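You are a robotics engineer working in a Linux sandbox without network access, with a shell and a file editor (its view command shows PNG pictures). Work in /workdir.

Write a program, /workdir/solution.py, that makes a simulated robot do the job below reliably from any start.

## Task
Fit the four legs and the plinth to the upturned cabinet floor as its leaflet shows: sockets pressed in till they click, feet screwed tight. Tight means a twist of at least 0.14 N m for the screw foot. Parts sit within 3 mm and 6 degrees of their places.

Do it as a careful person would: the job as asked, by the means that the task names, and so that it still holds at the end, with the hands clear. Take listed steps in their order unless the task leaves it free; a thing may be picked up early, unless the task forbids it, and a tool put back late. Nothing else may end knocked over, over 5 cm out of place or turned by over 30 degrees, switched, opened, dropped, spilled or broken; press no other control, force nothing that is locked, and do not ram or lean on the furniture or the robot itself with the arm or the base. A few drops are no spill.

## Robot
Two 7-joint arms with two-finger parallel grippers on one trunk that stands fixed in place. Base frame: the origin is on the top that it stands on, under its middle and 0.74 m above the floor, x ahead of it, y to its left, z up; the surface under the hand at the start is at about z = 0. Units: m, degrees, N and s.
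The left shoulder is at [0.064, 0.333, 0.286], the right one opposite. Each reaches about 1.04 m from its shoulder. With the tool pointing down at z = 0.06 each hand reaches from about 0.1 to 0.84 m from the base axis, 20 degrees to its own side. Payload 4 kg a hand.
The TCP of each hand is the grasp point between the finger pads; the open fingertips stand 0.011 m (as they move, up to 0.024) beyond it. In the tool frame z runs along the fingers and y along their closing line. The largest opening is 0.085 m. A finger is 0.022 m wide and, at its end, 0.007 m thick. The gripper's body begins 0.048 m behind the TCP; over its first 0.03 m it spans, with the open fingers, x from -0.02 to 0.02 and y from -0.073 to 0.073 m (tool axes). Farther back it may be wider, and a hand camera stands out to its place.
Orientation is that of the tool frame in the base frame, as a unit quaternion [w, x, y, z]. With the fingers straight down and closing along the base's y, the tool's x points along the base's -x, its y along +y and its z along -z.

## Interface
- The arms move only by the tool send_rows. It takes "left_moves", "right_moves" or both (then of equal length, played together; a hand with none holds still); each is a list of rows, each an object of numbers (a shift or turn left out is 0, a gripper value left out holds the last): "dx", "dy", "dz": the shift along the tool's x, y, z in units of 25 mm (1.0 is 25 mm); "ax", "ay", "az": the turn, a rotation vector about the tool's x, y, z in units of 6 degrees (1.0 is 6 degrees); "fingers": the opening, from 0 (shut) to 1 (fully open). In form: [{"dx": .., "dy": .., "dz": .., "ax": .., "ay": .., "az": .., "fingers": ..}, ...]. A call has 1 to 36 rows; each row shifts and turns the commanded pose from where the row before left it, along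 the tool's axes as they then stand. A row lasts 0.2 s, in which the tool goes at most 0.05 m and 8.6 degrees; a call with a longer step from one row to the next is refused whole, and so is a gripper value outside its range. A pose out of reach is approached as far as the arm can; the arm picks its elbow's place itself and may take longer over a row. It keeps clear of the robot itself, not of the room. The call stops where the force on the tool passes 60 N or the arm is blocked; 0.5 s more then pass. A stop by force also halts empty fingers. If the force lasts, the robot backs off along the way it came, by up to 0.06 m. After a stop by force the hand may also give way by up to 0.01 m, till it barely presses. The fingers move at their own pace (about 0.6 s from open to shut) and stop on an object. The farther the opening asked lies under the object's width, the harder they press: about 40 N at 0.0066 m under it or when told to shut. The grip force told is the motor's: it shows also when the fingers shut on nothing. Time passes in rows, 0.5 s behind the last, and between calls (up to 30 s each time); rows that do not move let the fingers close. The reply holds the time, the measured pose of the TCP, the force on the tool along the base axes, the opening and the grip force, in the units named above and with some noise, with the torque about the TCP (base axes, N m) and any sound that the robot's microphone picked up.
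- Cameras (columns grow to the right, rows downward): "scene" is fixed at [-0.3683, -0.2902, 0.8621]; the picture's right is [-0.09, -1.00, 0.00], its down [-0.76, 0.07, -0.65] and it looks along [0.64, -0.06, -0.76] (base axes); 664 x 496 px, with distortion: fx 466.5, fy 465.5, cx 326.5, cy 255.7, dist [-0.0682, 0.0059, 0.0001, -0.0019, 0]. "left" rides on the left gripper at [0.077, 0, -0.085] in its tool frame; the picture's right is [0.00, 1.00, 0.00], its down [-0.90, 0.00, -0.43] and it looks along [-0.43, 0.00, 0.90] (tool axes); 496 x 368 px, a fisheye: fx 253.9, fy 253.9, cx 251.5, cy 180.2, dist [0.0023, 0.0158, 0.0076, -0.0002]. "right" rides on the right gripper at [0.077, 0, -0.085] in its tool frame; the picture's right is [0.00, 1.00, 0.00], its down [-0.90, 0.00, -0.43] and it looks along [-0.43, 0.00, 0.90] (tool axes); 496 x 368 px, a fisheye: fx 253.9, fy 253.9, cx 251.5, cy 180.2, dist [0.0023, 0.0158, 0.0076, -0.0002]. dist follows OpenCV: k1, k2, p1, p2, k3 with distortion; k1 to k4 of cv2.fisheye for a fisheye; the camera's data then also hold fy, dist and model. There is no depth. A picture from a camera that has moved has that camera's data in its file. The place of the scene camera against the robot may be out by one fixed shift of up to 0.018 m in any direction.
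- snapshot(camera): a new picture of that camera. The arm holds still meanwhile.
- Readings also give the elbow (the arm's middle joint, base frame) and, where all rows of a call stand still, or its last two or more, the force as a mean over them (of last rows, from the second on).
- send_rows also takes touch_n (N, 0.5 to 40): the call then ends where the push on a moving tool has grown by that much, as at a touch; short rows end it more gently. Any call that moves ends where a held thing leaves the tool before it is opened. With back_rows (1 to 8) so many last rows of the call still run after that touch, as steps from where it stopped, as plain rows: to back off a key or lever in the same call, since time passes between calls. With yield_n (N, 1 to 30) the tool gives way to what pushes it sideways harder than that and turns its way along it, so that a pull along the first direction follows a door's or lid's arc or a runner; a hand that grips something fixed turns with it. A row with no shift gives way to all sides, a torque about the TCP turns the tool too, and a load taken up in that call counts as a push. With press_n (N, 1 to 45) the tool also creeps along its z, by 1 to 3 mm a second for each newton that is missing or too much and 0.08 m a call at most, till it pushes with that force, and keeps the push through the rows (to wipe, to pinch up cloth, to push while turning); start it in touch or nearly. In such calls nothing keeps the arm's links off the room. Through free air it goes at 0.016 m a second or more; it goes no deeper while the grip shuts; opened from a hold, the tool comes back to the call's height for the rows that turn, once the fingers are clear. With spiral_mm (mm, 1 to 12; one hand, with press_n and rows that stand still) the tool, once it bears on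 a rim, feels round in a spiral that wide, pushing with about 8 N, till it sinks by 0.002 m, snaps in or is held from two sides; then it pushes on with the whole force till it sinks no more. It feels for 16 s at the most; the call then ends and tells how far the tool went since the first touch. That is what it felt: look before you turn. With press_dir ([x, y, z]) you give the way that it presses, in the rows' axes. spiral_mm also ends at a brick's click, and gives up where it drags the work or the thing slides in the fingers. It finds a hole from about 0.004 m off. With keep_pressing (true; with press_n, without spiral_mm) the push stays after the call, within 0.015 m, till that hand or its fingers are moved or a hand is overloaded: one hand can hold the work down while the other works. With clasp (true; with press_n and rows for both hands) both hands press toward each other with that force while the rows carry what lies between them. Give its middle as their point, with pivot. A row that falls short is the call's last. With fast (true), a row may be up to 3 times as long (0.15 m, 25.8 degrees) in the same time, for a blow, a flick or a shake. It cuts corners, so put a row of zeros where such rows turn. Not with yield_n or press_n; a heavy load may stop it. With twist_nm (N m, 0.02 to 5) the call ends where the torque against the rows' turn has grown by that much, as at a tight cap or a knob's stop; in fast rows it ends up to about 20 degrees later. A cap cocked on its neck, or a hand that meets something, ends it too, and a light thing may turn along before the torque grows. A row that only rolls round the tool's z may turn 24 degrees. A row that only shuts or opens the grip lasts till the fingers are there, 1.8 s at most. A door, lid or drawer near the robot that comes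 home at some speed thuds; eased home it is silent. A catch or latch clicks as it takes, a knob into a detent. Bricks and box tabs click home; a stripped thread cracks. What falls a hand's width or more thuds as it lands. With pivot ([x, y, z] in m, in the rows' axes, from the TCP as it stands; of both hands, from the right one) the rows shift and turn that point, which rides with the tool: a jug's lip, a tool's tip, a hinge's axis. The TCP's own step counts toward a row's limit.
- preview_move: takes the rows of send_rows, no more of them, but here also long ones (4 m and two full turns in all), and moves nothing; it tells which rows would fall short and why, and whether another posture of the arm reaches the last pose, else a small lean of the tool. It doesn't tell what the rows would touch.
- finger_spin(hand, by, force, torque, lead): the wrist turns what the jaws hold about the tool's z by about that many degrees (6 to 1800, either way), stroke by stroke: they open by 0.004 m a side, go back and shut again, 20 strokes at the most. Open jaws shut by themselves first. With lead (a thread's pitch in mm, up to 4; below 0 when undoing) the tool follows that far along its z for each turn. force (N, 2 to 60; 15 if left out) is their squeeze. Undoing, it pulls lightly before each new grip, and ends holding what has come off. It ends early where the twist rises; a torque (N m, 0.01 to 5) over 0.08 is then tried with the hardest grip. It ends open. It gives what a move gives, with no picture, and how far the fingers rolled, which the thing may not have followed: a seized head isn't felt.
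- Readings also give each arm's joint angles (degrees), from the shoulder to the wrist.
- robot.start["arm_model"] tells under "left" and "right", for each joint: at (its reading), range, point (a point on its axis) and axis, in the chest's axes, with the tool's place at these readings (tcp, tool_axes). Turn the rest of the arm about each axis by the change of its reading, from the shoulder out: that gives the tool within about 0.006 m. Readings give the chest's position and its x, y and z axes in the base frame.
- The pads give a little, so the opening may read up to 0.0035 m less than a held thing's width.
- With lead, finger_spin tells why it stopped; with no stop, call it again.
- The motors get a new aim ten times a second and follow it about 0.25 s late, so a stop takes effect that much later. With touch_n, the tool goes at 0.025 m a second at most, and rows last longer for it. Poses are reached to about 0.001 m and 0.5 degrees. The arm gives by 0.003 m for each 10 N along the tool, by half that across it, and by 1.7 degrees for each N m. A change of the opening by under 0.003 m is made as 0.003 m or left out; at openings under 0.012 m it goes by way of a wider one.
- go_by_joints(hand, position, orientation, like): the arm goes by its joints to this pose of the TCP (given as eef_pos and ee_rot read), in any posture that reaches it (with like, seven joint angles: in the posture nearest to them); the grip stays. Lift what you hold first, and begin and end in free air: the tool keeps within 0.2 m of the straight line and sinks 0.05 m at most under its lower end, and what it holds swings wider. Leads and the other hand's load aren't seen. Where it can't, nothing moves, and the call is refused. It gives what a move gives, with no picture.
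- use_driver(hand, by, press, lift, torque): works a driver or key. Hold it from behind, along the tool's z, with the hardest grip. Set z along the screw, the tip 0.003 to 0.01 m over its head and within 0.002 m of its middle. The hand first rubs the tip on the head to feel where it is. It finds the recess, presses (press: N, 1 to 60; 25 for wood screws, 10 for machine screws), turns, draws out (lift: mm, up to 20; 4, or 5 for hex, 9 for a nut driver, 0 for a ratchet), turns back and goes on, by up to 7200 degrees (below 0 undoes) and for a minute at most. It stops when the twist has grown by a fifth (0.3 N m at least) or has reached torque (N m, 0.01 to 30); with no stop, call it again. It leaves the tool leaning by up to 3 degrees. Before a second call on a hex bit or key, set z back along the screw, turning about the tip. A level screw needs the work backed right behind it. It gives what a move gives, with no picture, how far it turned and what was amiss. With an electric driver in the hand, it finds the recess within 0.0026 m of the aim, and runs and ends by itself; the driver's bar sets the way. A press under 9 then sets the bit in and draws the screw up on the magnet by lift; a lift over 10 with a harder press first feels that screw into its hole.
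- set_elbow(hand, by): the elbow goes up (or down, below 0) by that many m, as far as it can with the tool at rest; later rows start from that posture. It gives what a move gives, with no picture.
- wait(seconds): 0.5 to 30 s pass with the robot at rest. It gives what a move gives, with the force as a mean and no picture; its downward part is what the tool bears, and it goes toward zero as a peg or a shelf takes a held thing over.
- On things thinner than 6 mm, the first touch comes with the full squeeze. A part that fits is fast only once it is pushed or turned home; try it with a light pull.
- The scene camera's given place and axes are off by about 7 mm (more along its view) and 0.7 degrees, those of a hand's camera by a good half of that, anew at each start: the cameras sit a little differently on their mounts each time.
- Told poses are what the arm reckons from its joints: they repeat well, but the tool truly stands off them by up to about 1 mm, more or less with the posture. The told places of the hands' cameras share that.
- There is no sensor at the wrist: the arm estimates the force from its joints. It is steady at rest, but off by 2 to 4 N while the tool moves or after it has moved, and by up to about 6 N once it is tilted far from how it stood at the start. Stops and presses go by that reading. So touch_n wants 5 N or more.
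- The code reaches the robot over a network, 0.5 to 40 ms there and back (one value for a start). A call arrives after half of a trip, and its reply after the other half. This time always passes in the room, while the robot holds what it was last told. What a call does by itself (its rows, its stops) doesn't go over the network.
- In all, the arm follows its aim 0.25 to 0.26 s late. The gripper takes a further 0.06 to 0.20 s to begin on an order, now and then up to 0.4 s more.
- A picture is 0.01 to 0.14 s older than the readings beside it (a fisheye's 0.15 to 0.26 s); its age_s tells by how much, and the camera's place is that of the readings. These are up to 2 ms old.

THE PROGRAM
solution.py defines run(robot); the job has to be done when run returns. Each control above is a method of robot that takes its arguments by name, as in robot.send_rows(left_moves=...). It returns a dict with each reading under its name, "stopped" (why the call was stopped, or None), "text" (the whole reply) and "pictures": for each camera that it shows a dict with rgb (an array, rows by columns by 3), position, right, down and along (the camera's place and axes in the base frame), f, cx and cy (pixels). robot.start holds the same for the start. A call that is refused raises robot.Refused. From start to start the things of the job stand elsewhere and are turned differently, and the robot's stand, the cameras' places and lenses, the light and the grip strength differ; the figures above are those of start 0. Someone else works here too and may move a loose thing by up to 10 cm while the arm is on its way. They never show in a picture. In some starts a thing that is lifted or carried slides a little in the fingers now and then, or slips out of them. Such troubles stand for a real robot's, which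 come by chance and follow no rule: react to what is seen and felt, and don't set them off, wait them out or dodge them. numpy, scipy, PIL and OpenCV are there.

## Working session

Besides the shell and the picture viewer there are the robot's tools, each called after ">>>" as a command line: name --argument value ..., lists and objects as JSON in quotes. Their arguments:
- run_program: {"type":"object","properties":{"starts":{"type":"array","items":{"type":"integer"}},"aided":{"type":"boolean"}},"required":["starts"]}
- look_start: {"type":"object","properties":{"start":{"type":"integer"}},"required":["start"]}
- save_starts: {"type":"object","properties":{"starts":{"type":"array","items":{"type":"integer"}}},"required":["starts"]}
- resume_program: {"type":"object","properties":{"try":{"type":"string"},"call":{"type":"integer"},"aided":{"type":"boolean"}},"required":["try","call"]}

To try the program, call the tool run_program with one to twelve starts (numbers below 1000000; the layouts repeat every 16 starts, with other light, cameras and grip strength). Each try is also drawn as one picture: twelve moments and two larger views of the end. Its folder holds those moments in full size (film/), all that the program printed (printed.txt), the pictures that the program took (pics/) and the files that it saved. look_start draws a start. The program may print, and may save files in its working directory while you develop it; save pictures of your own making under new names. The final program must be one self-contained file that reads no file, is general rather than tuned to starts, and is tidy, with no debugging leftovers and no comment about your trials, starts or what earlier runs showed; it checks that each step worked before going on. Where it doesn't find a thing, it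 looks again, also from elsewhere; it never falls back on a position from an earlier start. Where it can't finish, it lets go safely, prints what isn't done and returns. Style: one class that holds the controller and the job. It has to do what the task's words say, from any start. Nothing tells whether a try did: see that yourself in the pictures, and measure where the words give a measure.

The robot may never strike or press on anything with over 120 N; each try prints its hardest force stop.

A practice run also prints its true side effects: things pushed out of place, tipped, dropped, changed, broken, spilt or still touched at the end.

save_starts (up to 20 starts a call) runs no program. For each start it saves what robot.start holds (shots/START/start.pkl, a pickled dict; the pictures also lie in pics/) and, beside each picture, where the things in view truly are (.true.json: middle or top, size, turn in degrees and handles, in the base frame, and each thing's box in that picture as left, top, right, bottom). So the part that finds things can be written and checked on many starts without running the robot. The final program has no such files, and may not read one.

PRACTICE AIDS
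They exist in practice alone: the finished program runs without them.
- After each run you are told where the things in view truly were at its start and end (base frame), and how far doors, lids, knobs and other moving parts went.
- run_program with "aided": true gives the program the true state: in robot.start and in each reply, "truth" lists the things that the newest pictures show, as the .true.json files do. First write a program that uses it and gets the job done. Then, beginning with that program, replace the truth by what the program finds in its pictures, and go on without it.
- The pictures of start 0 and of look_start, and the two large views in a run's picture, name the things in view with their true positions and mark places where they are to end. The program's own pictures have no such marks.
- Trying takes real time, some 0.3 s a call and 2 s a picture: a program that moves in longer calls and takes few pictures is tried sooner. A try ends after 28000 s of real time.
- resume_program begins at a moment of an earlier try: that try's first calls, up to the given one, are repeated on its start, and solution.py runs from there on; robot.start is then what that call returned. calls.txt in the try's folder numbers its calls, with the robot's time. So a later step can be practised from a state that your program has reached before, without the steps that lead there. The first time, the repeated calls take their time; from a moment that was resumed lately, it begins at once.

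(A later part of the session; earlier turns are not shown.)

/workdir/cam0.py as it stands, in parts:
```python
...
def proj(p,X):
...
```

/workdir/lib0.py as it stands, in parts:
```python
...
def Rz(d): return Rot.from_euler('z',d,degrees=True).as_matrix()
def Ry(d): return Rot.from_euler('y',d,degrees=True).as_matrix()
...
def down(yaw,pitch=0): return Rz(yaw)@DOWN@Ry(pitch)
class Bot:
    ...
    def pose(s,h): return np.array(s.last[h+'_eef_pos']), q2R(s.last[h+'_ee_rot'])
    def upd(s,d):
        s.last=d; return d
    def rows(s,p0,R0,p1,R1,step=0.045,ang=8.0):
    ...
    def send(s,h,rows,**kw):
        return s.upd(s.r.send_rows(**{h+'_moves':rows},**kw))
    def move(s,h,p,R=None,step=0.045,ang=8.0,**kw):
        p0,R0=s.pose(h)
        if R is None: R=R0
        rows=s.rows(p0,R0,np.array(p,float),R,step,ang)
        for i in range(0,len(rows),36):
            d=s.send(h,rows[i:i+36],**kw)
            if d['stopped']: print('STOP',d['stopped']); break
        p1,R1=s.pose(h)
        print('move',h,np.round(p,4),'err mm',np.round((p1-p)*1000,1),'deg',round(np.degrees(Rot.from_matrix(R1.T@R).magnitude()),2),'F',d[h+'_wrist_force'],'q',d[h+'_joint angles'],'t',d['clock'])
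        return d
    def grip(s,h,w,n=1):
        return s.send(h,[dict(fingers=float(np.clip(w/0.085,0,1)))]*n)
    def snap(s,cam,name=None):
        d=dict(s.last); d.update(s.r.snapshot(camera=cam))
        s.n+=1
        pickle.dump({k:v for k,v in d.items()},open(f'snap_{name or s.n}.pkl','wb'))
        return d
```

View /workdir/v/a.png

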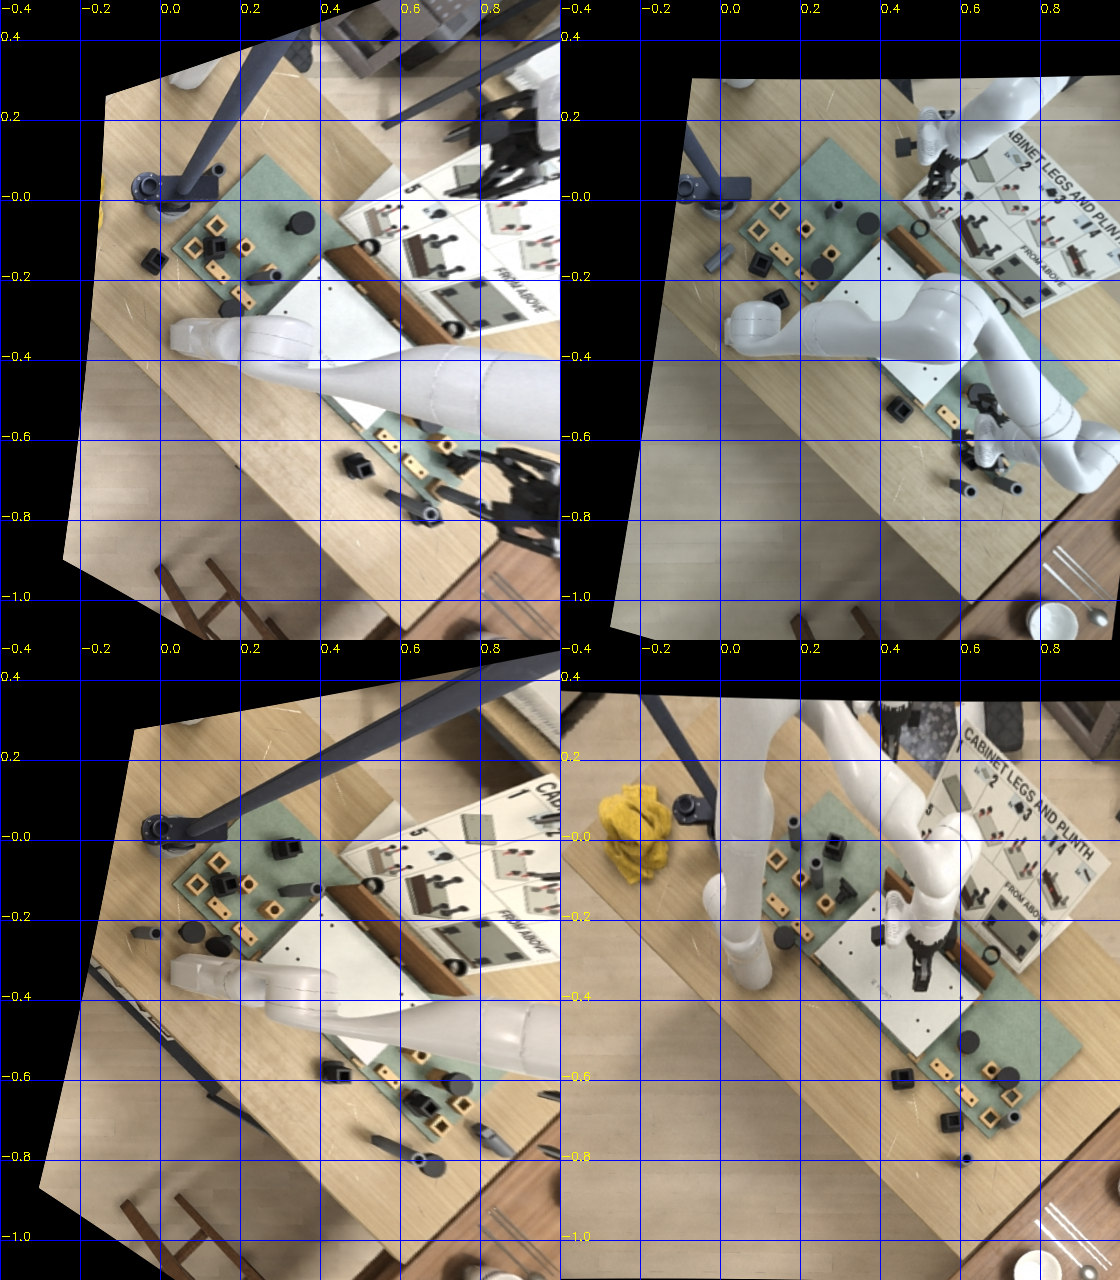

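```bash
cd /workdir; cat >> lib0.py <<'E'
def turn(b,h,yaw0,yaw1,p=None,pitch=0):
    p0,_=b.pose(h); p=p0 if p is None else np.array(p,float)
    n=max(1,math.ceil(abs(yaw1-yaw0)/120))
    for i in range(1,n+1): b.move(h,p0+(p-p0)*i/n,down(yaw0+(yaw1-yaw0)*i/n,pitch))
def truth(b,name,near):
    T=[t for t in b.last['truth'] if t['name']==name]
    return min(T,key=lambda t:np.linalg.norm(np.array(t['centre'][:2])-near[:2]))
E
cat > solution.py <<'E'
import sys,os,time
sys.path.insert(0,'/workdir')
from lib0 import *
def run(robot):
    b=Bot(robot)
    C=np.array([0.417,-0.347,0]);u=np.array([1,-1,0])/2**.5;v=np.array([1,1,0])/2**.5;z=np.array([0,0,1.])
    b.move('left',[0.3,0.15,0.35])
    b.move('right',C+0.2*z,down(45)); b.snap('right','cr0')
    b.move('right',C+0.13*u+0.13*z,down(45)); b.snap('right','cr1')
    b.move('right',C+0.05*u+0.18*z,down(135)); b.snap('right','cr2')
    b.move('right',C+0.02*u+0.20*z,down(225)); b.snap('right','cr3')
    b.move('right',C+0.0*u+0.20*z,down(225,20)); b.snap('right','cr4')
    b.move('right',C+0.05*u+0.18*z,down(315)); b.snap('right','cr5')
    b.move('right',C+0.05*u+0.18*z,down(225))
    b.move('right',[0.455,-0.644,0.18],down(200))
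    b.move('right',[0.455,-0.644,0.10],down(200)); b.snap('right','s0')
    b.move('right',[0.455,-0.644,0.06],down(200)); b.snap('right','s1')
    b.move('right',[0.455,-0.644,0.10],down(110)); b.snap('right','s2')
    b.move('right',[0.455,-0.644,0.06],down(110)); b.snap('right','s3')
    b.move('right',[0.455,-0.644,0.034],down(110),step=0.01); b.snap('right','s4')
    print(b.grip('right',0.0)['text']); b.snap('right','s5')
    b.move('right',[0.455,-0.644,0.2],down(110)); b.snap('right','s6')
    # left calibration
    b.move('left',[0.3,0.05,0.35],down(120))
    b.move('left',C-0.1*u+0.2*z,down(120)); b.snap('left','cl0')
    b.move('left',C-0.13*u+0.13*z,down(45)); b.snap('left','cl1')
    b.move('left',C-0.1*u+0.2*z,down(-30)); b.snap('left','cl2')
    b.move('left',C-0.1*u+0.2*z,down(90))
    b.move('left',C-0.1*u+0.2*z,down(225)); b.snap('left','cl3')
    b.move('left',C-0.1*u+0.2*z,down(225,20)); b.snap('left','cl4')
    b.move('left',C-0.1*u+0.27*z,down(135))
    P=C-0.02*u+0.18*z
    b.move('left',P-0.077*u+0.085*z,down(135))
    R=np.c_[-z,np.cross(-u,-z),-u]
    print(R,np.linalg.det(R))
    b.move('right',P+0.15*u,down(135))
    b.move('right',P+0.15*u,np.c_[v,np.cross(-u,v),-u] if False else down(135)@Ry(-90))
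    R=down(135)@Ry(-90)
    b.move('right',P+0.02*u,R); b.snap('left','h0')
    for k in (45,90,135):
        b.move('right',P+0.02*u,R@Rz(k)); b.snap('left','h%d'%k)
    b.snap('scene')
E
python3 -c "
from lib0 import *
print((down(135)@Ry(-90)).round(2))"
```

```text
[[ 0.   -0.71 -0.71]
 [-0.   -0.71  0.71]
 [-1.    0.   -0.  ]]
```

>>> run_program --starts '[0]' --aided true

```text
start 0: the program ran to its end; ended at 63 s after 54 calls; force stops 0; side effects: wj socket1 is still touched; picture: runs/004_start0/film.png
truly, at the start (base frame, m): leg tube middle [0.087, 0.048, 0.043], turned -23.0 degrees; leg tube middle [0.649, -0.699, 0.052], turned -45.0 degrees; leg tube middle [0.207, -0.192, 0.052], turned -145.0 degrees; leg tube middle [0.549, -0.72, 0.043], turned 134.0 degrees; plinth board middle [0.535, -0.229, 0.047], turned -45.0 degrees; leg socket middle [-0.028, -0.146, 0.019], turned 53.0 degrees; leg socket middle [0.455, -0.644, 0.019], turned -70.0 degrees; leg socket middle [0.109, -0.116, 0.031], turned -85.0 degrees; leg socket middle [0.614, -0.757, 0.019], turned -161.0 degrees; screw foot middle [0.14, -0.267, 0.024], turned 50.0 degrees; screw foot middle [0.587, -0.523, 0.035], turned -45.0 degrees; screw foot middle [0.298, -0.064, 0.033], turned -125.0 degrees; screw foot middle [0.674, -0.622, 0.031], turned 157.0 degrees; cabinet floor panel middle [0.417, -0.347, 0.018], turned -45.0 degrees; leg leaflet middle [0.643, -0.121, 0.133], turned -45.0 degrees; leg kit board middle [0.449, -0.315, 0.018], turned -45.0 degrees
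truly, at the end (base frame, m): leg tube middle [0.087, 0.048, 0.043], turned -23.0 degrees; leg tube middle [0.649, -0.699, 0.052], turned -45.0 degrees; leg tube middle [0.207, -0.192, 0.052], turned -145.0 degrees; leg tube middle [0.549, -0.72, 0.043], turned 134.0 degrees; plinth board middle [0.535, -0.229, 0.047], turned -45.0 degrees; leg socket middle [-0.028, -0.146, 0.019], turned 53.0 degrees; leg socket middle [0.493, -0.422, 0.17], turned -51.0 degrees; leg socket middle [0.109, -0.116, 0.031], turned -85.0 degrees; leg socket middle [0.614, -0.757, 0.019], turned -161.0 degrees; screw foot middle [0.14, -0.267, 0.024], turned 50.0 degrees; screw foot middle [0.298, -0.064, 0.033], turned -125.0 degrees; cabinet floor panel middle [0.417, -0.347, 0.018], turned -45.0 degrees; leg kit board middle [0.449, -0.315, 0.018], turned -45.0 degrees; leg leaflet middle [0.643, -0.121, 0.133], turned -45.0 degrees
1, -0.0, 0.2858]
chest axes: [[1.0, 0.0, 0.0001], [0.0, 1.0, -0.0001], [-0.0001, 0.0001, 1.0]]
move right [ 0.455 -0.644  0.2  ] err mm [-1.7  0.  -3.3] deg 0.43 F [-0.6, -2.2, 0.6] q [-36.9, 31.6, 3.1, 84.4, -2.1, 64.0, -29.1] t 31.5
move left [0.3  0.05 0.35] err mm [ 0.4 -0.1 -0.1] deg 0.28 F [0.3, 2.5, -0.2] q [50.1, 8.0, 1.0, 89.9, 0.0, 82.3, 10.9] t 36.0
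move left [ 0.3463 -0.2763  0.2   ] err mm [-0.1 -0.4  0.9] deg 0.0 F [-0.2, 0.8, -0.1] q [65.2, 57.9, 2.2, 31.9, -1.8, 90.3, -4.1] t 38.3
move left [ 0.3251 -0.2551  0.13  ] err mm [ 0.5 -0.   0.5] deg 0.28 F [0.1, 0.5, 0.7] q [61.3, 54.9, -10.7, 52.2, 9.1, 73.5, 64.5] t 40.9
move left [ 0.3463 -0.2763  0.2   ] err mm [0.7 0.2 0.7] deg 0.17 F [2.2, 0.4, -0.3] q [58.8, 59.6, -24.7, 31.6, 21.1, 91.1, 138.6] t 43.5
move left [ 0.3463 -0.2763  0.2   ] err mm [ 0.  -0.1  1. ] deg 0.36 F [-0.1, 1.2, 1.8] q [62.7, 57.8, -7.1, 32.6, 5.9, 89.6, 23.2] t 47.3
move left [ 0.3463 -0.2763  0.2   ] err mm [-0.2 -0.1 -0.8] deg 0.18 F [1.3, 1.0, 1.5] q [68.0, 58.0, 13.1, 32.4, -11.0, 90.5, -105.9] t 51.2
move left [ 0.3463 -0.2763  0.2   ] err mm [ 0.1  0.7 -1.3] deg 3.56 F [-0.8, -0.6, 0.0] q [71.7, 72.2, 20.3, 2.2, -4.1, 112.3, -110.6] t 52.7
move left [ 0.3463 -0.2763  0.27  ] err mm [ 0.2  0.3 -0.1] deg 0.37 F [-0.7, 0.1, -0.9] q [65.0, 60.5, 4.0, 13.6, -3.6, 105.7, -18.9] t 55.7
move left [ 0.3484 -0.2784  0.265 ] err mm [-0.1 -0.2  1.4] deg 0.42 F [-0.5, -0.6, 1.7] q [64.9, 63.5, 4.2, 7.5, -3.7, 109.2, -19.7] t 56.4
[[-0.         -0.70710678 -0.70710678]
 [-0.         -0.70710678  0.70710678]
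 [-1.          0.         -0.        ]] 0.9999999999999999
move right [ 0.5089 -0.4389  0.18  ] err mm [ 0.5  0.1 -0.4] deg 0.31 F [0.2, -2.1, 0.3] q [-16.6, 28.2, -4.0, 94.2, 2.1, 57.8, -33.3] t 58.0
move right [ 0.5089 -0.4389  0.18  ] err mm [ 0.7 -0.3 -0.2] deg 39.98 F [3.2, -4.2, -0.9] q [-33.1, 66.5, -29.1, 43.2, 0.0, 117.4, -35.4] t 60.4
move right [ 0.417 -0.347  0.18 ] err mm [ 90.7 -90.1   0.3] deg 39.22 F [3.4, -4.0, -0.8] q [-33.1, 66.6, -29.1, 43.5, -0.4, 117.7, -35.5] t 61.1
move right [ 0.417 -0.347  0.18 ] err mm [ 88.9 -89.2   0.3] deg 58.45 F [3.7, -4.3, -0.4] q [-33.4, 66.4, -29.0, 44.2, -0.7, 117.4, -36.1] t 61.9
move right [ 0.417 -0.347  0.18 ] err mm [ 88.1 -87.6   1.4] deg 94.39 F [3.3, -4.7, 0.1] q [-32.6, 65.9, -26.7, 44.5, -2.3, 117.5, -36.8] t 62.6
move right [ 0.417 -0.347  0.18 ] err mm [ 87.2 -86.6   1.2] deg 134.09 F [3.0, -4.4, -0.2] q [-32.2, 65.9, -26.2, 44.5, -2.4, 117.7, -38.1] t 63.4
```

```bash
cd /workdir; head -50 runs/004_start0/printed.txt | cut -c1-200; cat >> cam0.py <<'E'
def snap(run,name):
    d=pickle.load(open(f'/workdir/runs/{run}/snap_{name}.pkl','rb'))
    p=list(d['pictures'].values())[0]; p['hand']=list(d['pictures'])[0]; p['d']=d
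    return p
def mont(out,ims,cols,sc=1,g=1):
    ims=[cv2.resize((255*(np.clip(i,0,255)/255.)**g).astype(np.uint8),None,fx=sc,fy=sc,interpolation=cv2.INTER_CUBIC if sc>1 else cv2.INTER_AREA) for i in ims]
    H=max(i.shape[0] for i in ims);W=max(i.shape[1] for i in ims)
    M=np.zeros(((len(ims)+cols-1)//cols*H,cols*W,3),np.uint8)
    for k,i in enumerate(ims): M[k//cols*H:k//cols*H+i.shape[0],k%cols*W:k%cols*W+i.shape[1]]=i
    cv2.imwrite(out,M[...,::-1])
E
python3 -c "
from cam0 import *
mont('v/a.png',[snap('004_start0',n)['rgb'] for n in 's0 s1 s3 s4 s5 s6 cl0 cl3 h0'.split()],3,1,0.7)"
```

```text
move left [0.3  0.15 0.35] err mm [ 0.4 -0.2 -0.3] deg 0.16 F [0.0, -2.3, 0.7] q [41.4, -1.5, 4.6, 100.1, 0.1, 81.5, 143.3] t 2.3
move right [ 0.417 -0.347  0.2  ] err mm [0.1 0.4 0.3] deg 0.18 F [1.4, -1.4, 0.3] q [4.1, 14.1, 8.5, 111.9, -2.5, 54.3, -129.3] t 4.4
move right [ 0.5089 -0.4389  0.13  ] err mm [-0.   0.4  0.4] deg 0.12 F [0.1, -1.9, 0.0] q [-8.1, 31.9, 8.3, 98.6, -5.7, 50.0, -116.2] t 6.5
move right [ 0.4524 -0.3824  0.18  ] err mm [ 0.3 -0.3 -2. ] deg 0.38 F [-0.4, -2.3, 1.8] q [-19.6, 21.5, -15.7, 106.9, 7.3, 52.4, -44.9] t 10.2
move right [ 0.4311 -0.3611  0.2   ] err mm [-0. -1.  0.] deg 0.12 F [0.3, -1.8, 0.8] q [-34.9, 20.5, -38.9, 108.2, 15.2, 56.6, 34.2] t 13.1
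move right [ 0.417 -0.347  0.2  ] err mm [-0.3  0.6  0.3] deg 0.13 F [1.1, -2.7, -0.2] q [-62.9, 15.3, -53.3, 122.2, -7.3, 37.7, 62.0] t 14.3
move right [ 0.4524 -0.3824  0.18  ] err mm [ 0.3  0.1 -0.5] deg 0.34 F [0.7, -1.3, 1.4] q [-47.5, 32.7, -58.7, 105.8, 32.1, 59.9, 111.3] t 17.3
move right [ 0.4524 -0.3824  0.18  ] err mm [ 0.3  0.3 -0.6] deg 0.24 F [-1.1, -1.1, -0.3] q [-32.6, 24.4, -34.2, 106.2, 16.9, 54.3, 35.7] t 20.2
move right [ 0.455 -0.644  0.18 ] err mm [-0.4 -1.  -1.1] deg 0.59 F [0.0, -1.9, 1.0] q [-53.3, 35.7, -23.9, 84.4, 14.9, 63.6, 46.7] t 21.9
move right [ 0.455 -0.644  0.1  ] err mm [0.9 0.1 1.2] deg 0.41 F [0.3, -0.8, 1.5] q [-51.1, 41.1, -21.0, 90.6, 18.0, 51.6, 43.6] t 22.9
move right [ 0.455 -0.644  0.06 ] err mm [-0.3 -0.1 -0.5] deg 0.04 F [-1.7, -0.9, 1.1] q [-51.4, 45.0, -21.0, 92.5, 20.6, 46.3, 41.8] t 23.8
move right [ 0.455 -0.644  0.1  ] err mm [0.  0.1 0.3] deg 0.48 F [-0.3, -0.3, 0.0] q [-36.4, 38.6, 3.6, 91.9, -3.0, 49.1, -29.0] t 26.7
move right [ 0.455 -0.644  0.06 ] err mm [-0.8 -0.2  0.2] deg 0.33 F [-0.4, -1.9, 1.5] q [-36.7, 42.7, 3.4, 93.0, -3.6, 44.6, -28.3] t 27.6
move right [ 0.455 -0.644  0.034] err mm [ 0.3 -0.1 -0.8] deg 0.23 F [0.7, -1.7, 0.6] q [-36.2, 45.4, 3.6, 93.9, -3.6, 40.9, -28.6] t 28.8
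clock: 29.9
left_eef_pos: [0.3003, 0.1498, 0.3496]
left_ee_rot: [-0.001, 0.001, 1.0, 0.0]
left_wrist_force: [0.0, -2.3, 0.7]
left_mean force: [-0.05, -2.37, 0.68]
left_ft_torque: [0.32, -0.11, 0.05]
left_width: 0.0851
left_gripper_force: 0.1
left_joint angles: [41.3, -1.5, 4.6, 100.1, 0.1, 81.4, 143.3]
left_elbow: [0.056, 0.3411, 0.7059]
right_eef_pos: [0.4569, -0.6449, 0.0381]
right_ee_rot: [0.004, 0.819, -0.574, 0.001]
right_wrist_force: [-0.3, -0.7, 8.4]
right_mean force: [0.48, -1.32, 4.33]
right_ft_torque: [-0.26, 0.02, -0.05]
right_width: 0.036
right_gripper_force: 39.4
right_joint angles: [-35.9, 45.0, 3.9, 93.6, -3.5, 41.4, -28.8]
right_elbow: [0.2982, -0.5091, 0.583]
right joints allow a turn about the tool's z of: [190.0, -260.0]
chest position: [0.0001, -0.0, 0.2858]
chest axes: [[1.0, 0.0, 0.0001], [0.0, 1.0, -0.0001], [-0.0001, 0.0001, 1.0]]
move right [ 0.455 -0.644  0.2  ] err mm [-1.7  0.  -3.3] deg 0.43 F [-0.6, -2.2, 0.6] q [-36.9, 31.6, 3.1, 84.4, -2.1, 64.0, -29.1] t 31.5
move left [0.3  0.05 0.35] err mm [ 0.4 -0.1 -0.1] deg 0.28 F [0.3, 2.5, -0.2] q [50.1, 8.0, 1.0, 89.9, 0.0, 82.3, 10.9] t 36.0
move left [ 0.3463 -0.2763  0.2   ] err mm [-0.1 -0.4  0.9] deg 0.0 F [-0.2, 0.8, -0.1] q [65.2, 57.9, 2.2, 31.9, -1.8, 90.3, -4.1] t 38.3
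move left [ 0.3251 -0.2551  0.13  ] err mm [ 0.5 -0.   0.5] deg 0.28 F [0.1, 0.5, 0.7] q [61.3, 54.9, -10.7, 52.2, 9.1, 73.5, 64.5] t 40.9
move left [ 0.3463 -0.2763  0.2   ] err mm [0.7 0.2 0.7] deg 0.17 F [2.2, 0.4, -0.3] q [58.8, 59.6, -24.7, 31.6, 21.1, 91.1, 138.6] t 43.5
move left [ 0.3463 -0.2763  0.2   ] err mm [ 0.  -0.1  1. ] deg 0.36 F [-0.1, 1.2, 1.8] q [62.7, 57.8, -7.1, 32.6, 5.9, 89.6, 23.2] t 47.3
move left [ 0.3463 -0.2763  0.2   ] err mm [-0.2 -0.1 -0.8] deg 0.18 F [1.3, 1.0, 1.5] q [68.0, 58.0, 13.1, 32.4, -11.0, 90.5, -105.9] t 51.2
move left [ 0.3463 -0.2763  0.2   ] err mm [ 0.1  0.7 -1.3] deg 3.56 F [-0.8, -0.6, 0.0] q [71.7, 72.2, 20.3, 2.2, -4.1, 112.3, -110.6] t 52.7
move left [ 0.3463 -0.2763  0.27  ] err mm [ 0.2  0.3 -0.1] deg 0.37 F [-0.7, 0.1, -0.9] q [65.0, 60.5, 4.0, 13.6, -3.6, 105.7, -18.9] t 55.7
move left [ 0.3484 -0.2784  0.265 ] err mm [-0.1 -0.2  1.4] deg 0.42 F [-0.5, -0.6, 1.7] q [64.9, 63.5, 4.2, 7.5, -3.7, 109.2, -19.7] t 56.4
[[-0.         -0.70710678 -0.70710678]
 [-0.         -0.70710678  0.70710678]
 [-1.          0.         -0.        ]] 0.9999999999999999
move right [ 0.5089 -0.4389  0.18  ] err mm [ 0.5  0.1 -0.4] deg 0.31 F [0.2, -2.1, 0.3] q [-16.6, 28.2, -4.0, 94.2, 2.1, 57.8, -33.3] t 58.0
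```

View /workdir/v/a.png

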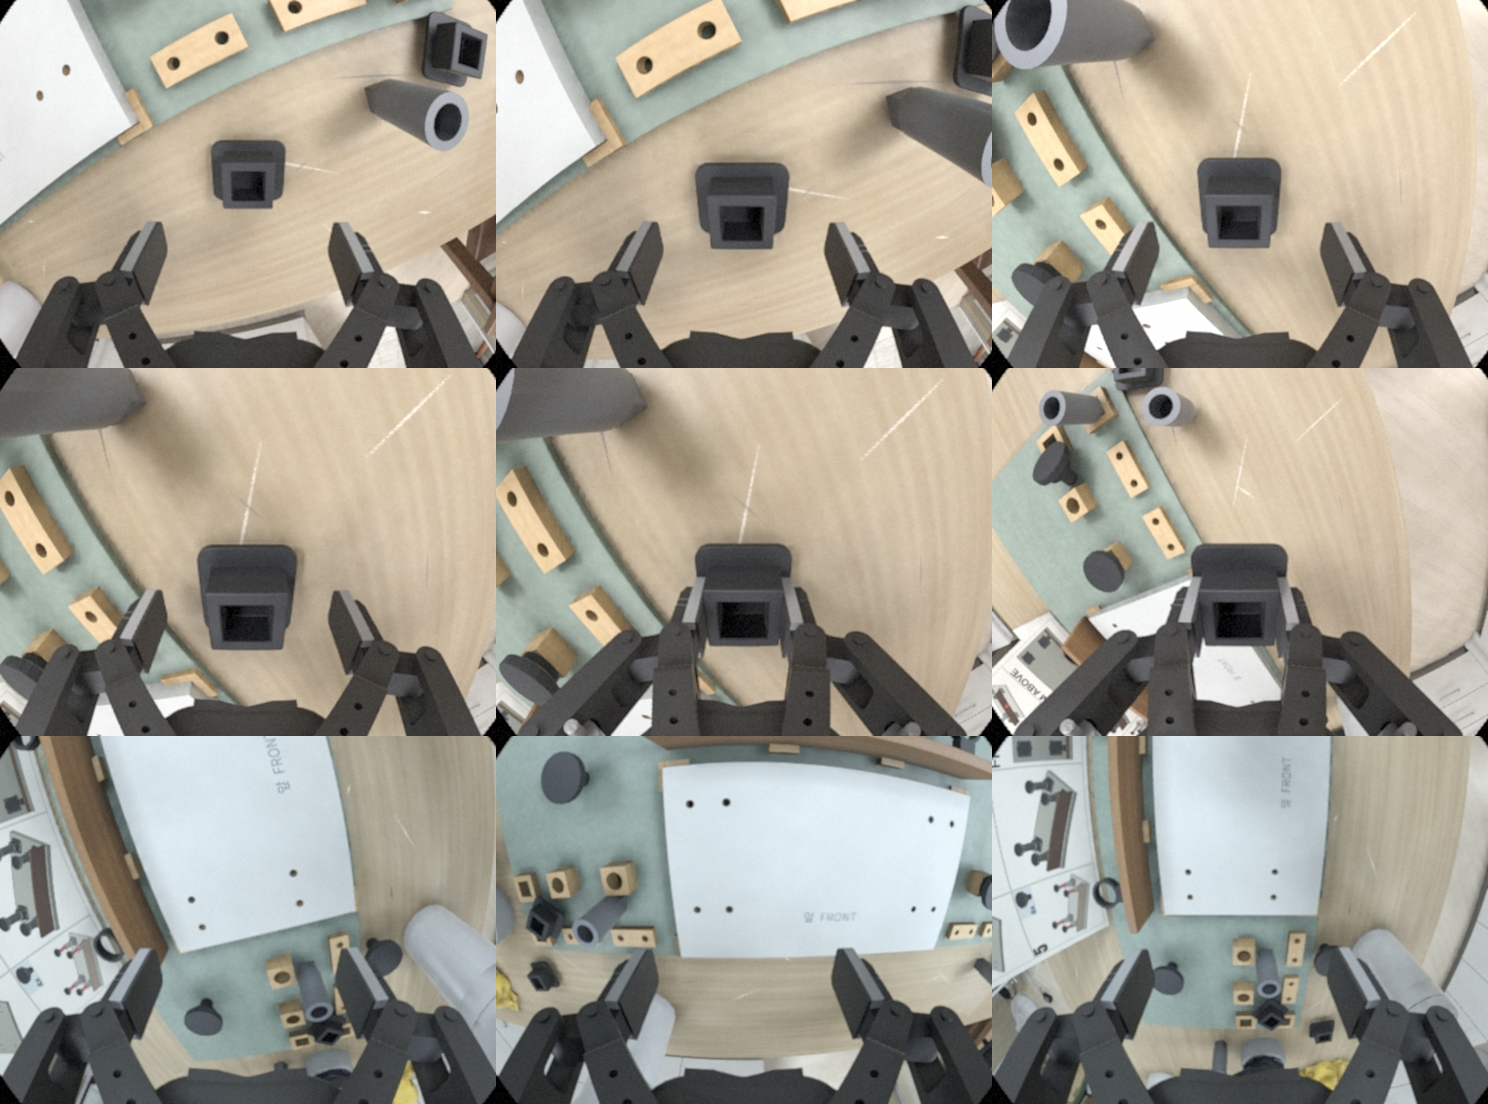

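```bash
cd /workdir; cat > calib0.py <<'E'
from cam0 import *
from lib0 import *
from scipy.optimize import least_squares
def holes(p,guess):
    g=p['rgb'].astype(np.float32)[...,2]
    out=[]
    for k,uv in enumerate(proj(p,guess)):
        x,y=np.round(uv).astype(int); r=11
        if not(r<x<496-r and r<y<368-r): continue
        w=g[y-r:y+r+1,x-r:x+r+1]
        j=np.unravel_index(cv2.GaussianBlur(w,(0,0),1.5).argmin(),w.shape); y+=j[0]-r; x+=j[1]-r; r=9
        if not(r<x<496-r and r<y<368-r): continue
        w=g[y-r:y+r+1,x-r:x+r+1]; bg=np.median(w)
        if bg<150: continue
        a=np.clip((bg*0.85-w)/(bg*0.35),0,1)
        if a[[0,-1]].sum()+a[:,[0,-1]].sum()>0.5 or a.sum()<4: continue
        yy,xx=np.mgrid[-r:r+1,-r:r+1]
        out.append((k,np.array([x+(a*xx).sum()/a.sum(),y+(a*yy).sum()/a.sum()]),a.sum()))
    return out
def fix(p,x):
    q=dict(p); A=np.array([p['right'],p['down'],p['along']]).T
    q['position']=p['position']+A@x[:3]
    q['right'],q['down'],q['along']=(A@Rot.from_rotvec(x[3:6]).as_matrix()).T
    return q
C=np.array([0.417,-0.347,0.027]);u=np.array([1,-1,0])/2**.5;v=np.array([1,1,0])/2**.5
G=np.array([C+a*u+b*v for b in(-0.045,0.075) for a in(-0.156,-0.124,0.124,0.156)])
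if __name__=='__main__':
  for h,n in (('r',6),('l',5)):
    P=[snap('004_start0',f'c{h}{i}') for i in range(n)]
    O=[holes(p,G) for p in P]; print([len(o) for o in O])
    def res(x):
        H=np.c_[x[7:].reshape(8,2),np.full(8,x[6])]
        return np.concatenate([(proj(fix(p,x),H[k])[0]-uv) for p,o in zip(P,O) for k,uv,_ in o]+[(x[7:]-G[:,:2].ravel())*10])
    s=least_squares(res,np.r_[np.zeros(6),0.027,G[:,:2].ravel()],x_scale=1e-3,loss='soft_l1',f_scale=0.5)
    x=s.x; print(np.round(x[:3]*1e3,2),np.round(np.degrees(x[3:6]),2),x[6],np.sqrt((s.fun**2).mean()))
    cov=np.linalg.inv(s.jac.T@s.jac)*0.3**2; print('sd',np.round(np.sqrt(np.diag(cov))[:7]*1e3,2))
    H=np.c_[x[7:].reshape(8,2),np.full(8,x[6])]-C
    print(np.round(np.c_[H@u,H@v]*1e3,1).T)
    np.save(f'v/cal4{h}.npy',x[:6])
    i=0
    for o in O:
        print(np.round(s.fun[i:i+2*len(o)].reshape(-1,2).mean(0),2),np.round(s.fun[i:i+2*len(o)].reshape(-1,2).std(0),2)); i+=2*len(o)
E
python3 calib0.py
```

```text
[8, 5, 6, 8, 4, 4]
[  1.     3.62 -14.74] [-0.45  0.52 -0.34] 0.038941220065550695 1.8462669071945768
sd [0.45 0.94 1.07 2.54 1.51 1.8  1.19]
[[-151.8 -116.1  117.7  153.6 -152.6 -116.6  117.2  153. ]
 [ -46.3  -45.5  -44.8  -44.6   69.2   69.1   69.5   69.7]]
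[ 0.05 -0.12] [0.17 0.24]
[ 0.04 -0.26] [0.17 0.16]
[-0.21 -2.29] [0.85 6.24]
[0.37 0.23] [0.57 1.39]
[-0.12 -0.02] [0.07 0.48]
[-0.03  0.32] [0.13 0.44]
[4, 5, 6, 7, 8]
[2.87 8.34 1.84] [-0.32 -0.24  0.37] 0.03597476361189073 4.380833763297431
sd [0.71 0.89 1.09 2.83 2.77 3.27 1.59]
[[-152.9 -118.2  108.7  144.  -151.9 -117.4  110.   144.4]
 [ -42.8  -43.3  -43.7  -43.5   69.    68.6   67.5   67.6]]
[ -3.29 -11.47] [ 4.25 14.15]
[0.59 0.43] [0.6  0.46]
[-0.76 -0.08] [0.62 0.34]
[ 0.36 -0.11] [0.35 0.24]
[-0.12 -0.04] [0.31 0.32]
```

```bash
cd /workdir; python3 - <<'E'
from calib0 import *
G=np.array([C+a*u+b*v for b in(-0.045,0.070) for a in(-0.152,-0.118,0.118,0.152)])
for h,n in (('r',6),('l',5)):
    P=[snap('004_start0',f'c{h}{i}') for i in range(n)]
    x=np.r_[np.zeros(6),0.027,G[:,:2].ravel()]
    for it in range(3):
        H=np.c_[x[7:].reshape(8,2),np.full(8,x[6])]
        O=[holes(fix(p,x),H) for p in P]
        if it: O=[[t for t in o if np.linalg.norm(proj(fix(p,x),H[t[0]])[0]-t[1])<3] for p,o in zip(P,O)]
        def res(x):
            H=np.c_[x[7:].reshape(8,2),np.full(8,x[6])]
            return np.concatenate([(proj(fix(p,x),H[k])[0]-uv) for p,o in zip(P,O) for k,uv,_ in o]+[(x[7:]-G[:,:2].ravel())*10,[(x[6]-0.027)*ZW]])
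        ZW=1000 if it<2 else 1000
        s=least_squares(res,x,x_scale=1e-3,loss='cauchy',f_scale=1); x=s.x
    print([len(o) for o in O])
    print(np.round(x[:3]*1e3,2),np.round(np.degrees(x[3:6]),2),x[6],np.sqrt((s.fun**2).mean()))
    H=np.c_[x[7:].reshape(8,2),np.full(8,x[6])]-C
    print(np.round(np.c_[H@u,H@v]*1e3,1).T)
    np.save(f'v/cal4{h}.npy',x[:6])
    i=0
    for o,p in zip(O,P):
        R=q2R(p['d'][p['hand']+'_ee_rot']);t=np.array(p['d'][p['hand']+'_eef_pos'])
        print(np.round(s.fun[i:i+2*len(o)].reshape(-1,2).mean(0),2),np.round(s.fun[i:i+2*len(o)].reshape(-1,2).std(0),2),p['age_s'],np.round(R.T@(p['position']-t)*1e3,1),np.round(R.T@p['along'],3),np.round(R.T@p['right'],3)); i+=2*len(o)
E
```

```text
[8, 5, 8, 8, 3, 4]
[ 1.2  -3.17 -5.12] [-0.92  0.44 -0.05] 0.02743507814292247 0.6773913930162107
[[-152.4 -116.4  117.6  153.5 -152.4 -116.8  117.7  153.7]
 [ -45.3  -45.3  -45.2  -45.2   69.7   70.5   70.1   70.2]]
[ 0.08 -0.17] [0.26 0.45] 0.224 [ 77.5  -0.7 -84.9] [-0.431 -0.     0.902] [-0.001  1.    -0.   ]
[-0.17 -0.3 ] [0.3  0.16] 0.225 [ 77.4  -0.7 -84.9] [-0.431 -0.     0.902] [-0.  1.  0.]
[-0.6   0.18] [0.79 0.27] 0.242 [ 77.8   0.7 -84.9] [-0.431 -0.001  0.902] [-0.     1.     0.001]
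[ 0.36 -0.33] [0.67 1.07] 0.256 [ 76.1   0.7 -84.8] [-0.431  0.     0.902] [-0.001  1.    -0.001]
[0.  1.9] [0.12 0.66] 0.255 [ 76.4   0.9 -85. ] [-0.43  -0.001  0.903] [-0.001  1.     0.   ]
[ 0.31 -0.15] [0.22 0.45] 0.225 [ 75.8  -0.6 -84.9] [-0.43  -0.001  0.903] [0.    1.    0.001]
[4, 5, 6, 8, 8]
[3.73 4.66 0.4 ] [-0.69 -0.31  0.76] 0.027251760018855875 0.7989826508607498
[[-154.9 -118.4  116.9  153.  -153.2 -116.7  118.5  154.1]
 [ -44.2  -44.8  -46.5  -46.8   72.5   72.    68.8   68.5]]
[0.03 2.36] [0.08 0.35] 0.216 [ 77.7   0.5 -84.8] [-0.431 -0.     0.903] [0.    1.    0.001]
[0.78 0.  ] [1.12 0.35] 0.232 [ 77.2  -0.9 -84.8] [-0.43   0.001  0.903] [ 0.001  1.    -0.   ]
[-1.28  0.09] [0.76 0.13] 0.237 [ 76.2  -0.7 -84.4] [-0.429  0.     0.903] [0.001 1.    0.   ]
[ 0.2  -0.48] [0.13 0.29] 0.217 [ 76.4   0.7 -84.3] [-0.43  -0.001  0.903] [-0.     1.     0.001]
[-0.05  0.17] [0.22 0.25] 0.214 [ 76.6   0.5 -85.2] [-0.428  0.     0.903] [ 0.  1. -0.]
```

```bash
cd /workdir; python3 - <<'E'
s=open('lib0.py').read()
s=s.replace("rows=s.rows(p0,R0,np.array(p,float),R,step,ang)\n","rows=s.rows(p0,R0,np.array(p,float),R,step,ang)\n        if not kw: rows+=[{}]*2\n")
s+='''
def say(d,h,tag=''):
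    keep=[l for l in d['text'].split('\\n') if not l.startswith(('left' if h=='right' else 'right','chest')) and 'elbow' not in l and 'joint' not in l]
    print('>>',tag,d['stopped'],' | '.join(keep).replace(h+'_',''))
def tr(b,name,near):
    t=truth(b,name,np.array(near)); print('   truth',name,t['centre'],t['yaw'],t['tilt']); return t
'''
open('lib0.py','w').write(s)
E
cat > solution.py <<'E'
import sys,os,time
sys.path.insert(0,'/workdir')
from lib0 import *
def run(robot):
    b=Bot(robot); h='right'
    C=np.array([0.4174,-0.347,0]);u=np.array([1,-1,0])/2**.5;v=np.array([1,1,0])/2**.5;z=np.array([0,0,1.])
    b.move('left',[0.3,0.15,0.35])
    b.move(h,[0.455,-0.644,0.15],down(110))
    b.move(h,[0.455,-0.644,0.06],down(110)); b.snap(h,'a0'); b.upd(robot.wait(seconds=1)); b.snap(h,'a1')
    b.move(h,[0.455,-0.644,0.042],down(110),step=0.01)
    say(b.grip(h,0.0),h,'grip')
    b.move(h,[0.455,-0.644,0.15],down(110)); b.snap(h,'a2')
    S=C+0.135*u-0.045*v
    b.move(h,S+0.15*z,down(135)); b.snap(h,'a3')
    b.move(h,S+0.10*z,down(135)); b.snap(h,'a4')
    b.move(h,S+0.075*z,down(135)); d=b.snap(h,'a5'); b.last=d; tr(b,'leg socket',S)
    say(b.move(h,S+0.055*z,step=0.002,touch_n=6),h,'touch')
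    say(b.send(h,[{}]*3,press_n=15),h,'press15')
    say(b.send(h,[{}]*3,press_n=40,spiral_mm=4),h,'spiral')
    b.last=b.snap(h,'a6'); tr(b,'leg socket',S)
    say(b.send(h,[{}]*5,press_n=45),h,'press45')
    say(b.grip(h,0.06),h,'open')
    b.move(h,S+0.10*z,down(135)); b.grip(h,0.085); b.last=b.snap(h,'a7'); tr(b,'leg socket',S)
    b.move(h,S+0.2*z,down(135))
    T=np.array([0.549,-0.72,0])
    b.move(h,T+0.2*z,down(134)); b.snap(h,'b0')
    b.move(h,T+0.13*z,down(134)); b.snap(h,'b1')
    b.grip(h,0.06)
    b.move(h,T+0.078*z,down(134),step=0.02); b.snap(h,'b2')
    say(b.grip(h,0.0),h,'grip'); b.snap(h,'b3')
    b.move(h,T+0.22*z,down(134)); b.snap(h,'b4')
    b.move(h,S+0.22*z,down(135)); b.snap(h,'b5')
    b.move(h,S+0.14*z,down(135)); b.last=b.snap(h,'b6'); tr(b,'leg tube',S)
    say(b.move(h,S+0.10*z,step=0.002,touch_n=6),h,'touch')
    say(b.send(h,[{}]*3,press_n=30,spiral_mm=4),h,'spiral')
    b.last=b.snap(h,'b7'); tr(b,'leg tube',S)
    say(b.grip(h,0.085),h,'open')
    b.move(h,S+0.2*z,down(135)); b.last=b.snap(h,'b8'); tr(b,'leg tube',S)
    F=np.array([0.587,-0.523,0])
    b.move(h,F+0.2*z,down(135)); b.snap(h,'c0')
    b.move(h,F+0.1*z,down(135)); b.snap(h,'c1')
    b.move(h,F+0.06*z,down(135),step=0.02); b.snap(h,'c2')
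    say(b.grip(h,0.0),h,'grip'); b.snap(h,'c3')
    b.move(h,F+0.2*z,down(135)); b.snap(h,'c4')
    b.move(h,S+0.2*z,down(135)); b.snap(h,'c5')
    b.move(h,S+0.175*z,down(135)); b.last=b.snap(h,'c6'); tr(b,'screw foot',S)
    say(b.move(h,S+0.13*z,step=0.002,touch_n=6),h,'touch')
    b.last=b.snap(h,'c7'); tr(b,'screw foot',S)
    say(b.send(h,[{}]*3,press_n=10,spiral_mm=3),h,'spiral')
    b.last=b.snap(h,'c8'); tr(b,'screw foot',S)
    for i in range(4):
        say(b.upd(robot.finger_spin(hand=h,by=360,force=20,torque=0.2,lead=2)),h,'spin')
        b.last=b.snap(h,'d%d'%i); tr(b,'screw foot',S)
    b.move(h,S+0.25*z,down(135)); b.snap(h,'e')
E
```

```text
(no output)
```

>>> run_program --starts '[0]' --aided true

```text
start 0: the program ran to its end; ended at 241 s after 75 calls; force stops 0; side effects: none; picture: runs/005_start0/film.png
truly, at the start (base frame, m): leg tube middle [0.087, 0.048, 0.043], turned -23.0 degrees; leg tube middle [0.649, -0.699, 0.052], turned -45.0 degrees; leg tube middle [0.207, -0.192, 0.052], turned -145.0 degrees; leg tube middle [0.549, -0.72, 0.043], turned 134.0 degrees; plinth board middle [0.535, -0.229, 0.047], turned -45.0 degrees; leg socket middle [-0.028, -0.146, 0.019], turned 53.0 degrees; leg socket middle [0.455, -0.644, 0.019], turned -70.0 degrees; leg socket middle [0.109, -0.116, 0.031], turned -85.0 degrees; leg socket middle [0.614, -0.757, 0.019], turned -161.0 degrees; screw foot middle [0.14, -0.267, 0.024], turned 50.0 degrees; screw foot middle [0.587, -0.523, 0.035], turned -45.0 degrees; screw foot middle [0.298, -0.064, 0.033], turned -125.0 degrees; screw foot middle [0.674, -0.622, 0.031], turned 157.0 degrees; cabinet floor panel middle [0.417, -0.347, 0.018], turned -45.0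 degrees; leg leaflet middle [0.643, -0.121, 0.133], turned -45.0 degrees; leg kit board middle [0.449, -0.315, 0.018], turned -45.0 degrees
truly, at the end (base frame, m): leg tube middle [0.087, 0.048, 0.043], turned -23.0 degrees; leg tube middle [0.649, -0.699, 0.052], turned -45.0 degrees; leg tube middle [0.207, -0.192, 0.052], turned -145.0 degrees; leg tube middle [0.481, -0.474, 0.078], turned 135.0 degrees; plinth board middle [0.535, -0.229, 0.047], turned -45.0 degrees; leg socket middle [-0.028, -0.146, 0.019], turned 53.0 degrees; leg socket middle [0.481, -0.474, 0.036], turned -45.0 degrees; leg socket middle [0.109, -0.116, 0.031], turned -85.0 degrees; leg socket middle [0.614, -0.757, 0.019], turned -161.0 degrees; screw foot middle [0.14, -0.267, 0.024], turned 50.0 degrees; screw foot middle [0.481, -0.474, 0.12], turned -43.0 degrees; screw foot middle [0.298, -0.064, 0.033], turned -125.0 degrees; screw foot middle [0.676, -0.62, 0.031], turned 148.0 degrees; cabinet floor panel middle [0.417, -0.346, 0.018], turned -45.0 degrees; leg kit board middle [0.449, -0.315, 0.018], turned -45.0 degrees; leg leaflet middle [0.643, -0.121, 0.133], turned -45.0 degrees
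] t 94.5
>> touch stopped in row 12 (right hand): the force on the tool changed by as much as was asked; the commanded pose now lies on the row's line, as far along as the tool got clock: 94.5 | eef_pos: [0.481, -0.4743, 0.158] | ee_rot: [0.0, 0.924, -0.382, 0.0] | wrist_force: [-1.0, -1.5, 1.3] | ft_torque: [0.15, -0.03, 0.1] | width: 0.0535 | gripper_force: 40.2 | stopped in row 12 (right hand): the force on the tool changed by as much as was asked; the commanded pose now lies on the row's line, as far along as the tool got
   truth screw foot [0.481, -0.474, 0.132] -45.0 0
>> spiral None clock: 111.6 | eef_pos: [0.4832, -0.4751, 0.158] | ee_rot: [0.0, 0.921, -0.39, -0.002] | wrist_force: [-2.4, 0.5, 6.8] | mean force: [-0.57, -0.62, 8.5] | ft_torque: [-0.02, 0.07, 0.03] | width: 0.0535 | gripper_force: 40.1 | the right tool went since the first touch: [0.0017, -0.0008, -0.0001]
   truth screw foot [0.482, -0.474, 0.132] -46.0 1
>> spin None clock: 134.3 | eef_pos: [0.4801, -0.4731, 0.156] | ee_rot: [-0.004, 0.382, 0.924, -0.004] | wrist_force: [-0.2, -0.9, 1.4] | mean force: [-0.22, -0.71, 1.19] | ft_torque: [0.0, 0.15, 0.04] | width: 0.066 | gripper_force: 0.1 | fingers rolled: 360.0 | strokes: 3
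   truth screw foot [0.481, -0.474, 0.129] -45.0 0
>> spin None clock: 166.0 | eef_pos: [0.4813, -0.4736, 0.1545] | ee_rot: [-0.002, 0.383, 0.924, -0.001] | wrist_force: [-0.8, -1.4, 0.9] | mean force: [-0.61, -1.27, 0.83] | ft_torque: [-0.05, -0.07, 0.0] | width: 0.066 | gripper_force: 0.2 | fingers rolled: 360.0 | strokes: 3
   truth screw foot [0.481, -0.474, 0.126] -43.0 0
>> spin None clock: 197.7 | eef_pos: [0.4813, -0.4739, 0.153] | ee_rot: [0.0, 0.385, 0.923, 0.001] | wrist_force: [0.1, -0.8, 1.0] | mean force: [0.01, -0.95, 1.05] | ft_torque: [-0.13, 0.09, 0.03] | width: 0.066 | gripper_force: 0.1 | fingers rolled: 360.0 | strokes: 3
   truth screw foot [0.481, -0.474, 0.123] -43.0 0
>> spin the twist at the wrist rose to the torque asked for clock: 237.2 | eef_pos: [0.4805, -0.4738, 0.1504] | ee_rot: [0.002, -0.117, 0.993, 0.0] | wrist_force: [-0.4, -1.6, 0.6] | mean force: [-0.04, -1.47, 0.79] | ft_torque: [0.0, 0.12, 0.06] | width: 0.0663 | gripper_force: 0.0 | fingers rolled: 323.0 | strokes: 4 | stopped: the twist at the wrist rose to the torque asked for
   truth screw foot [0.481, -0.474, 0.12] -43.0 0
move right [ 0.481  -0.4743  0.25  ] err mm [-0.2 -0.2  0.5] deg 0.12 F [-1.3, -0.4, 0.2] q [-4.5, 21.8, 20.6, 91.1, -8.0, 68.6, -18.3] t 241.4
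```

```bash
cd /workdir; grep -v "^move" runs/005_start0/printed.txt | head -16 | cut -c1-420 | sed 's/the commanded pose now.*got clock//' ; python3 -c "
from cam0 import *
mont('v/a.png',[snap('005_start0',n)['rgb'][0:330,60:440] for n in 'a4 a5 a7 b1 b2 b4 b6 b8 c1 c4 c6 e'.split()],4,1,0.7)"
```

```text
>> grip None clock: 11.4 | eef_pos: [0.455, -0.6443, 0.0421] | ee_rot: [0.0, 0.819, -0.574, 0.003] | wrist_force: [-1.1, -1.8, 1.0] | mean force: [-1.23, -1.74, 1.12] | ft_torque: [0.01, -0.07, 0.04] | width: 0.036 | gripper_force: 39.9
   truth leg socket [0.481, -0.474, 0.051] -45.0 1
STOP stopped in row 7 (right hand): the force on the tool changed by as much as was asked; the commanded pose now lies on the row's line, as far along as the tool got
>> touch stopped in row 7 (right hand): the force on the tool changed by as much as was asked; : 19.1 | eef_pos: [0.4814, -0.4742, 0.0677] | ee_rot: [0.003, 0.924, -0.383, 0.001] | wrist_force: [-0.6, -1.0, 2.0] | ft_torque: [-0.01, -0.13, 0.05] | width: 0.036 | gripper_force: 39.8 | stopped in row 7 (right hand): the force on the tool c
>> press15 None clock: 20.2 | eef_pos: [0.4817, -0.4745, 0.065] | ee_rot: [0.003, 0.924, -0.383, 0.0] | wrist_force: [-3.4, -0.5, 12.1] | mean force: [-2.95, -0.64, 9.99] | ft_torque: [0.04, 0.02, 0.08] | width: 0.036 | gripper_force: 39.4
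>> spiral None clock: 36.9 | eef_pos: [0.481, -0.475, 0.0626] | ee_rot: [-0.006, 0.921, -0.389, 0.004] | wrist_force: [0.9, 11.6, 10.4] | mean force: [-0.97, -1.16, 9.07] | ft_torque: [0.25, -0.09, 0.51] | width: 0.036 | gripper_force: 39.7 | the right tool went since the first touch: [-0.0005, -0.0006, -0.0024]
   truth leg socket [0.481, -0.474, 0.04] -45.0 1
>> press45 None clock: 38.5 | eef_pos: [0.4813, -0.4747, 0.0583] | ee_rot: [-0.003, 0.921, -0.389, 0.005] | wrist_force: [-7.1, 15.0, 44.0] | mean force: [-4.64, 13.7, 33.15] | ft_torque: [0.15, 0.27, 0.57] | width: 0.036 | gripper_force: 40.5 | heard: snap
>> open None clock: 40.5 | eef_pos: [0.4806, -0.4749, 0.058] | ee_rot: [-0.003, 0.922, -0.387, 0.005] | wrist_force: [-0.6, -1.2, 0.9] | mean force: [-0.65, -1.1, 1.05] | ft_torque: [0.0, 0.07, 0.15] | width: 0.0597 | gripper_force: 0.0
   truth leg socket [0.481, -0.475, 0.036] -45.0 0
>> grip None clock: 51.9 | eef_pos: [0.5489, -0.7197, 0.0785] | ee_rot: [0.0, 0.92, -0.391, 0.0] | wrist_force: [-1.0, -1.3, 0.3] | mean force: [-1.01, -1.41, 0.36] | ft_torque: [0.0, 0.01, 0.08] | width: 0.0304 | gripper_force: 39.6
   truth leg tube [0.481, -0.474, 0.104] 135.0 0
STOP stopped in row 16 (right hand): the force on the tool changed by as much as was asked; the commanded pose now lies on the row's line, as far along as the tool got
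>> touch stopped in row 16 (right hand): the force on the tool changed by as much as was asked; : 61.0 | eef_pos: [0.4812, -0.474, 0.1137] | ee_rot: [0.002, 0.924, -0.384, -0.001] | wrist_force: [0.6, -1.7, 0.2] | ft_torque: [-0.08, 0.25, 0.1] | width: 0.0304 | gripper_force: 39.6 | stopped in row 16 (right hand): the force on the tool c
>> spiral None clock: 78.1 | eef_pos: [0.4809, -0.4741, 0.1137] | ee_rot: [-0.003, 0.924, -0.382, 0.0] | wrist_force: [-1.4, -1.1, 8.3] | mean force: [-0.57, -1.84, 8.39] | ft_torque: [-0.09, 0.13, 0.07] | width: 0.0304 | gripper_force: 39.7 | the right tool went since the first touch: [-0.0002, 0.0003, 0.0]
   truth leg tube [0.481, -0.474, 0.078] 135.0 0
```

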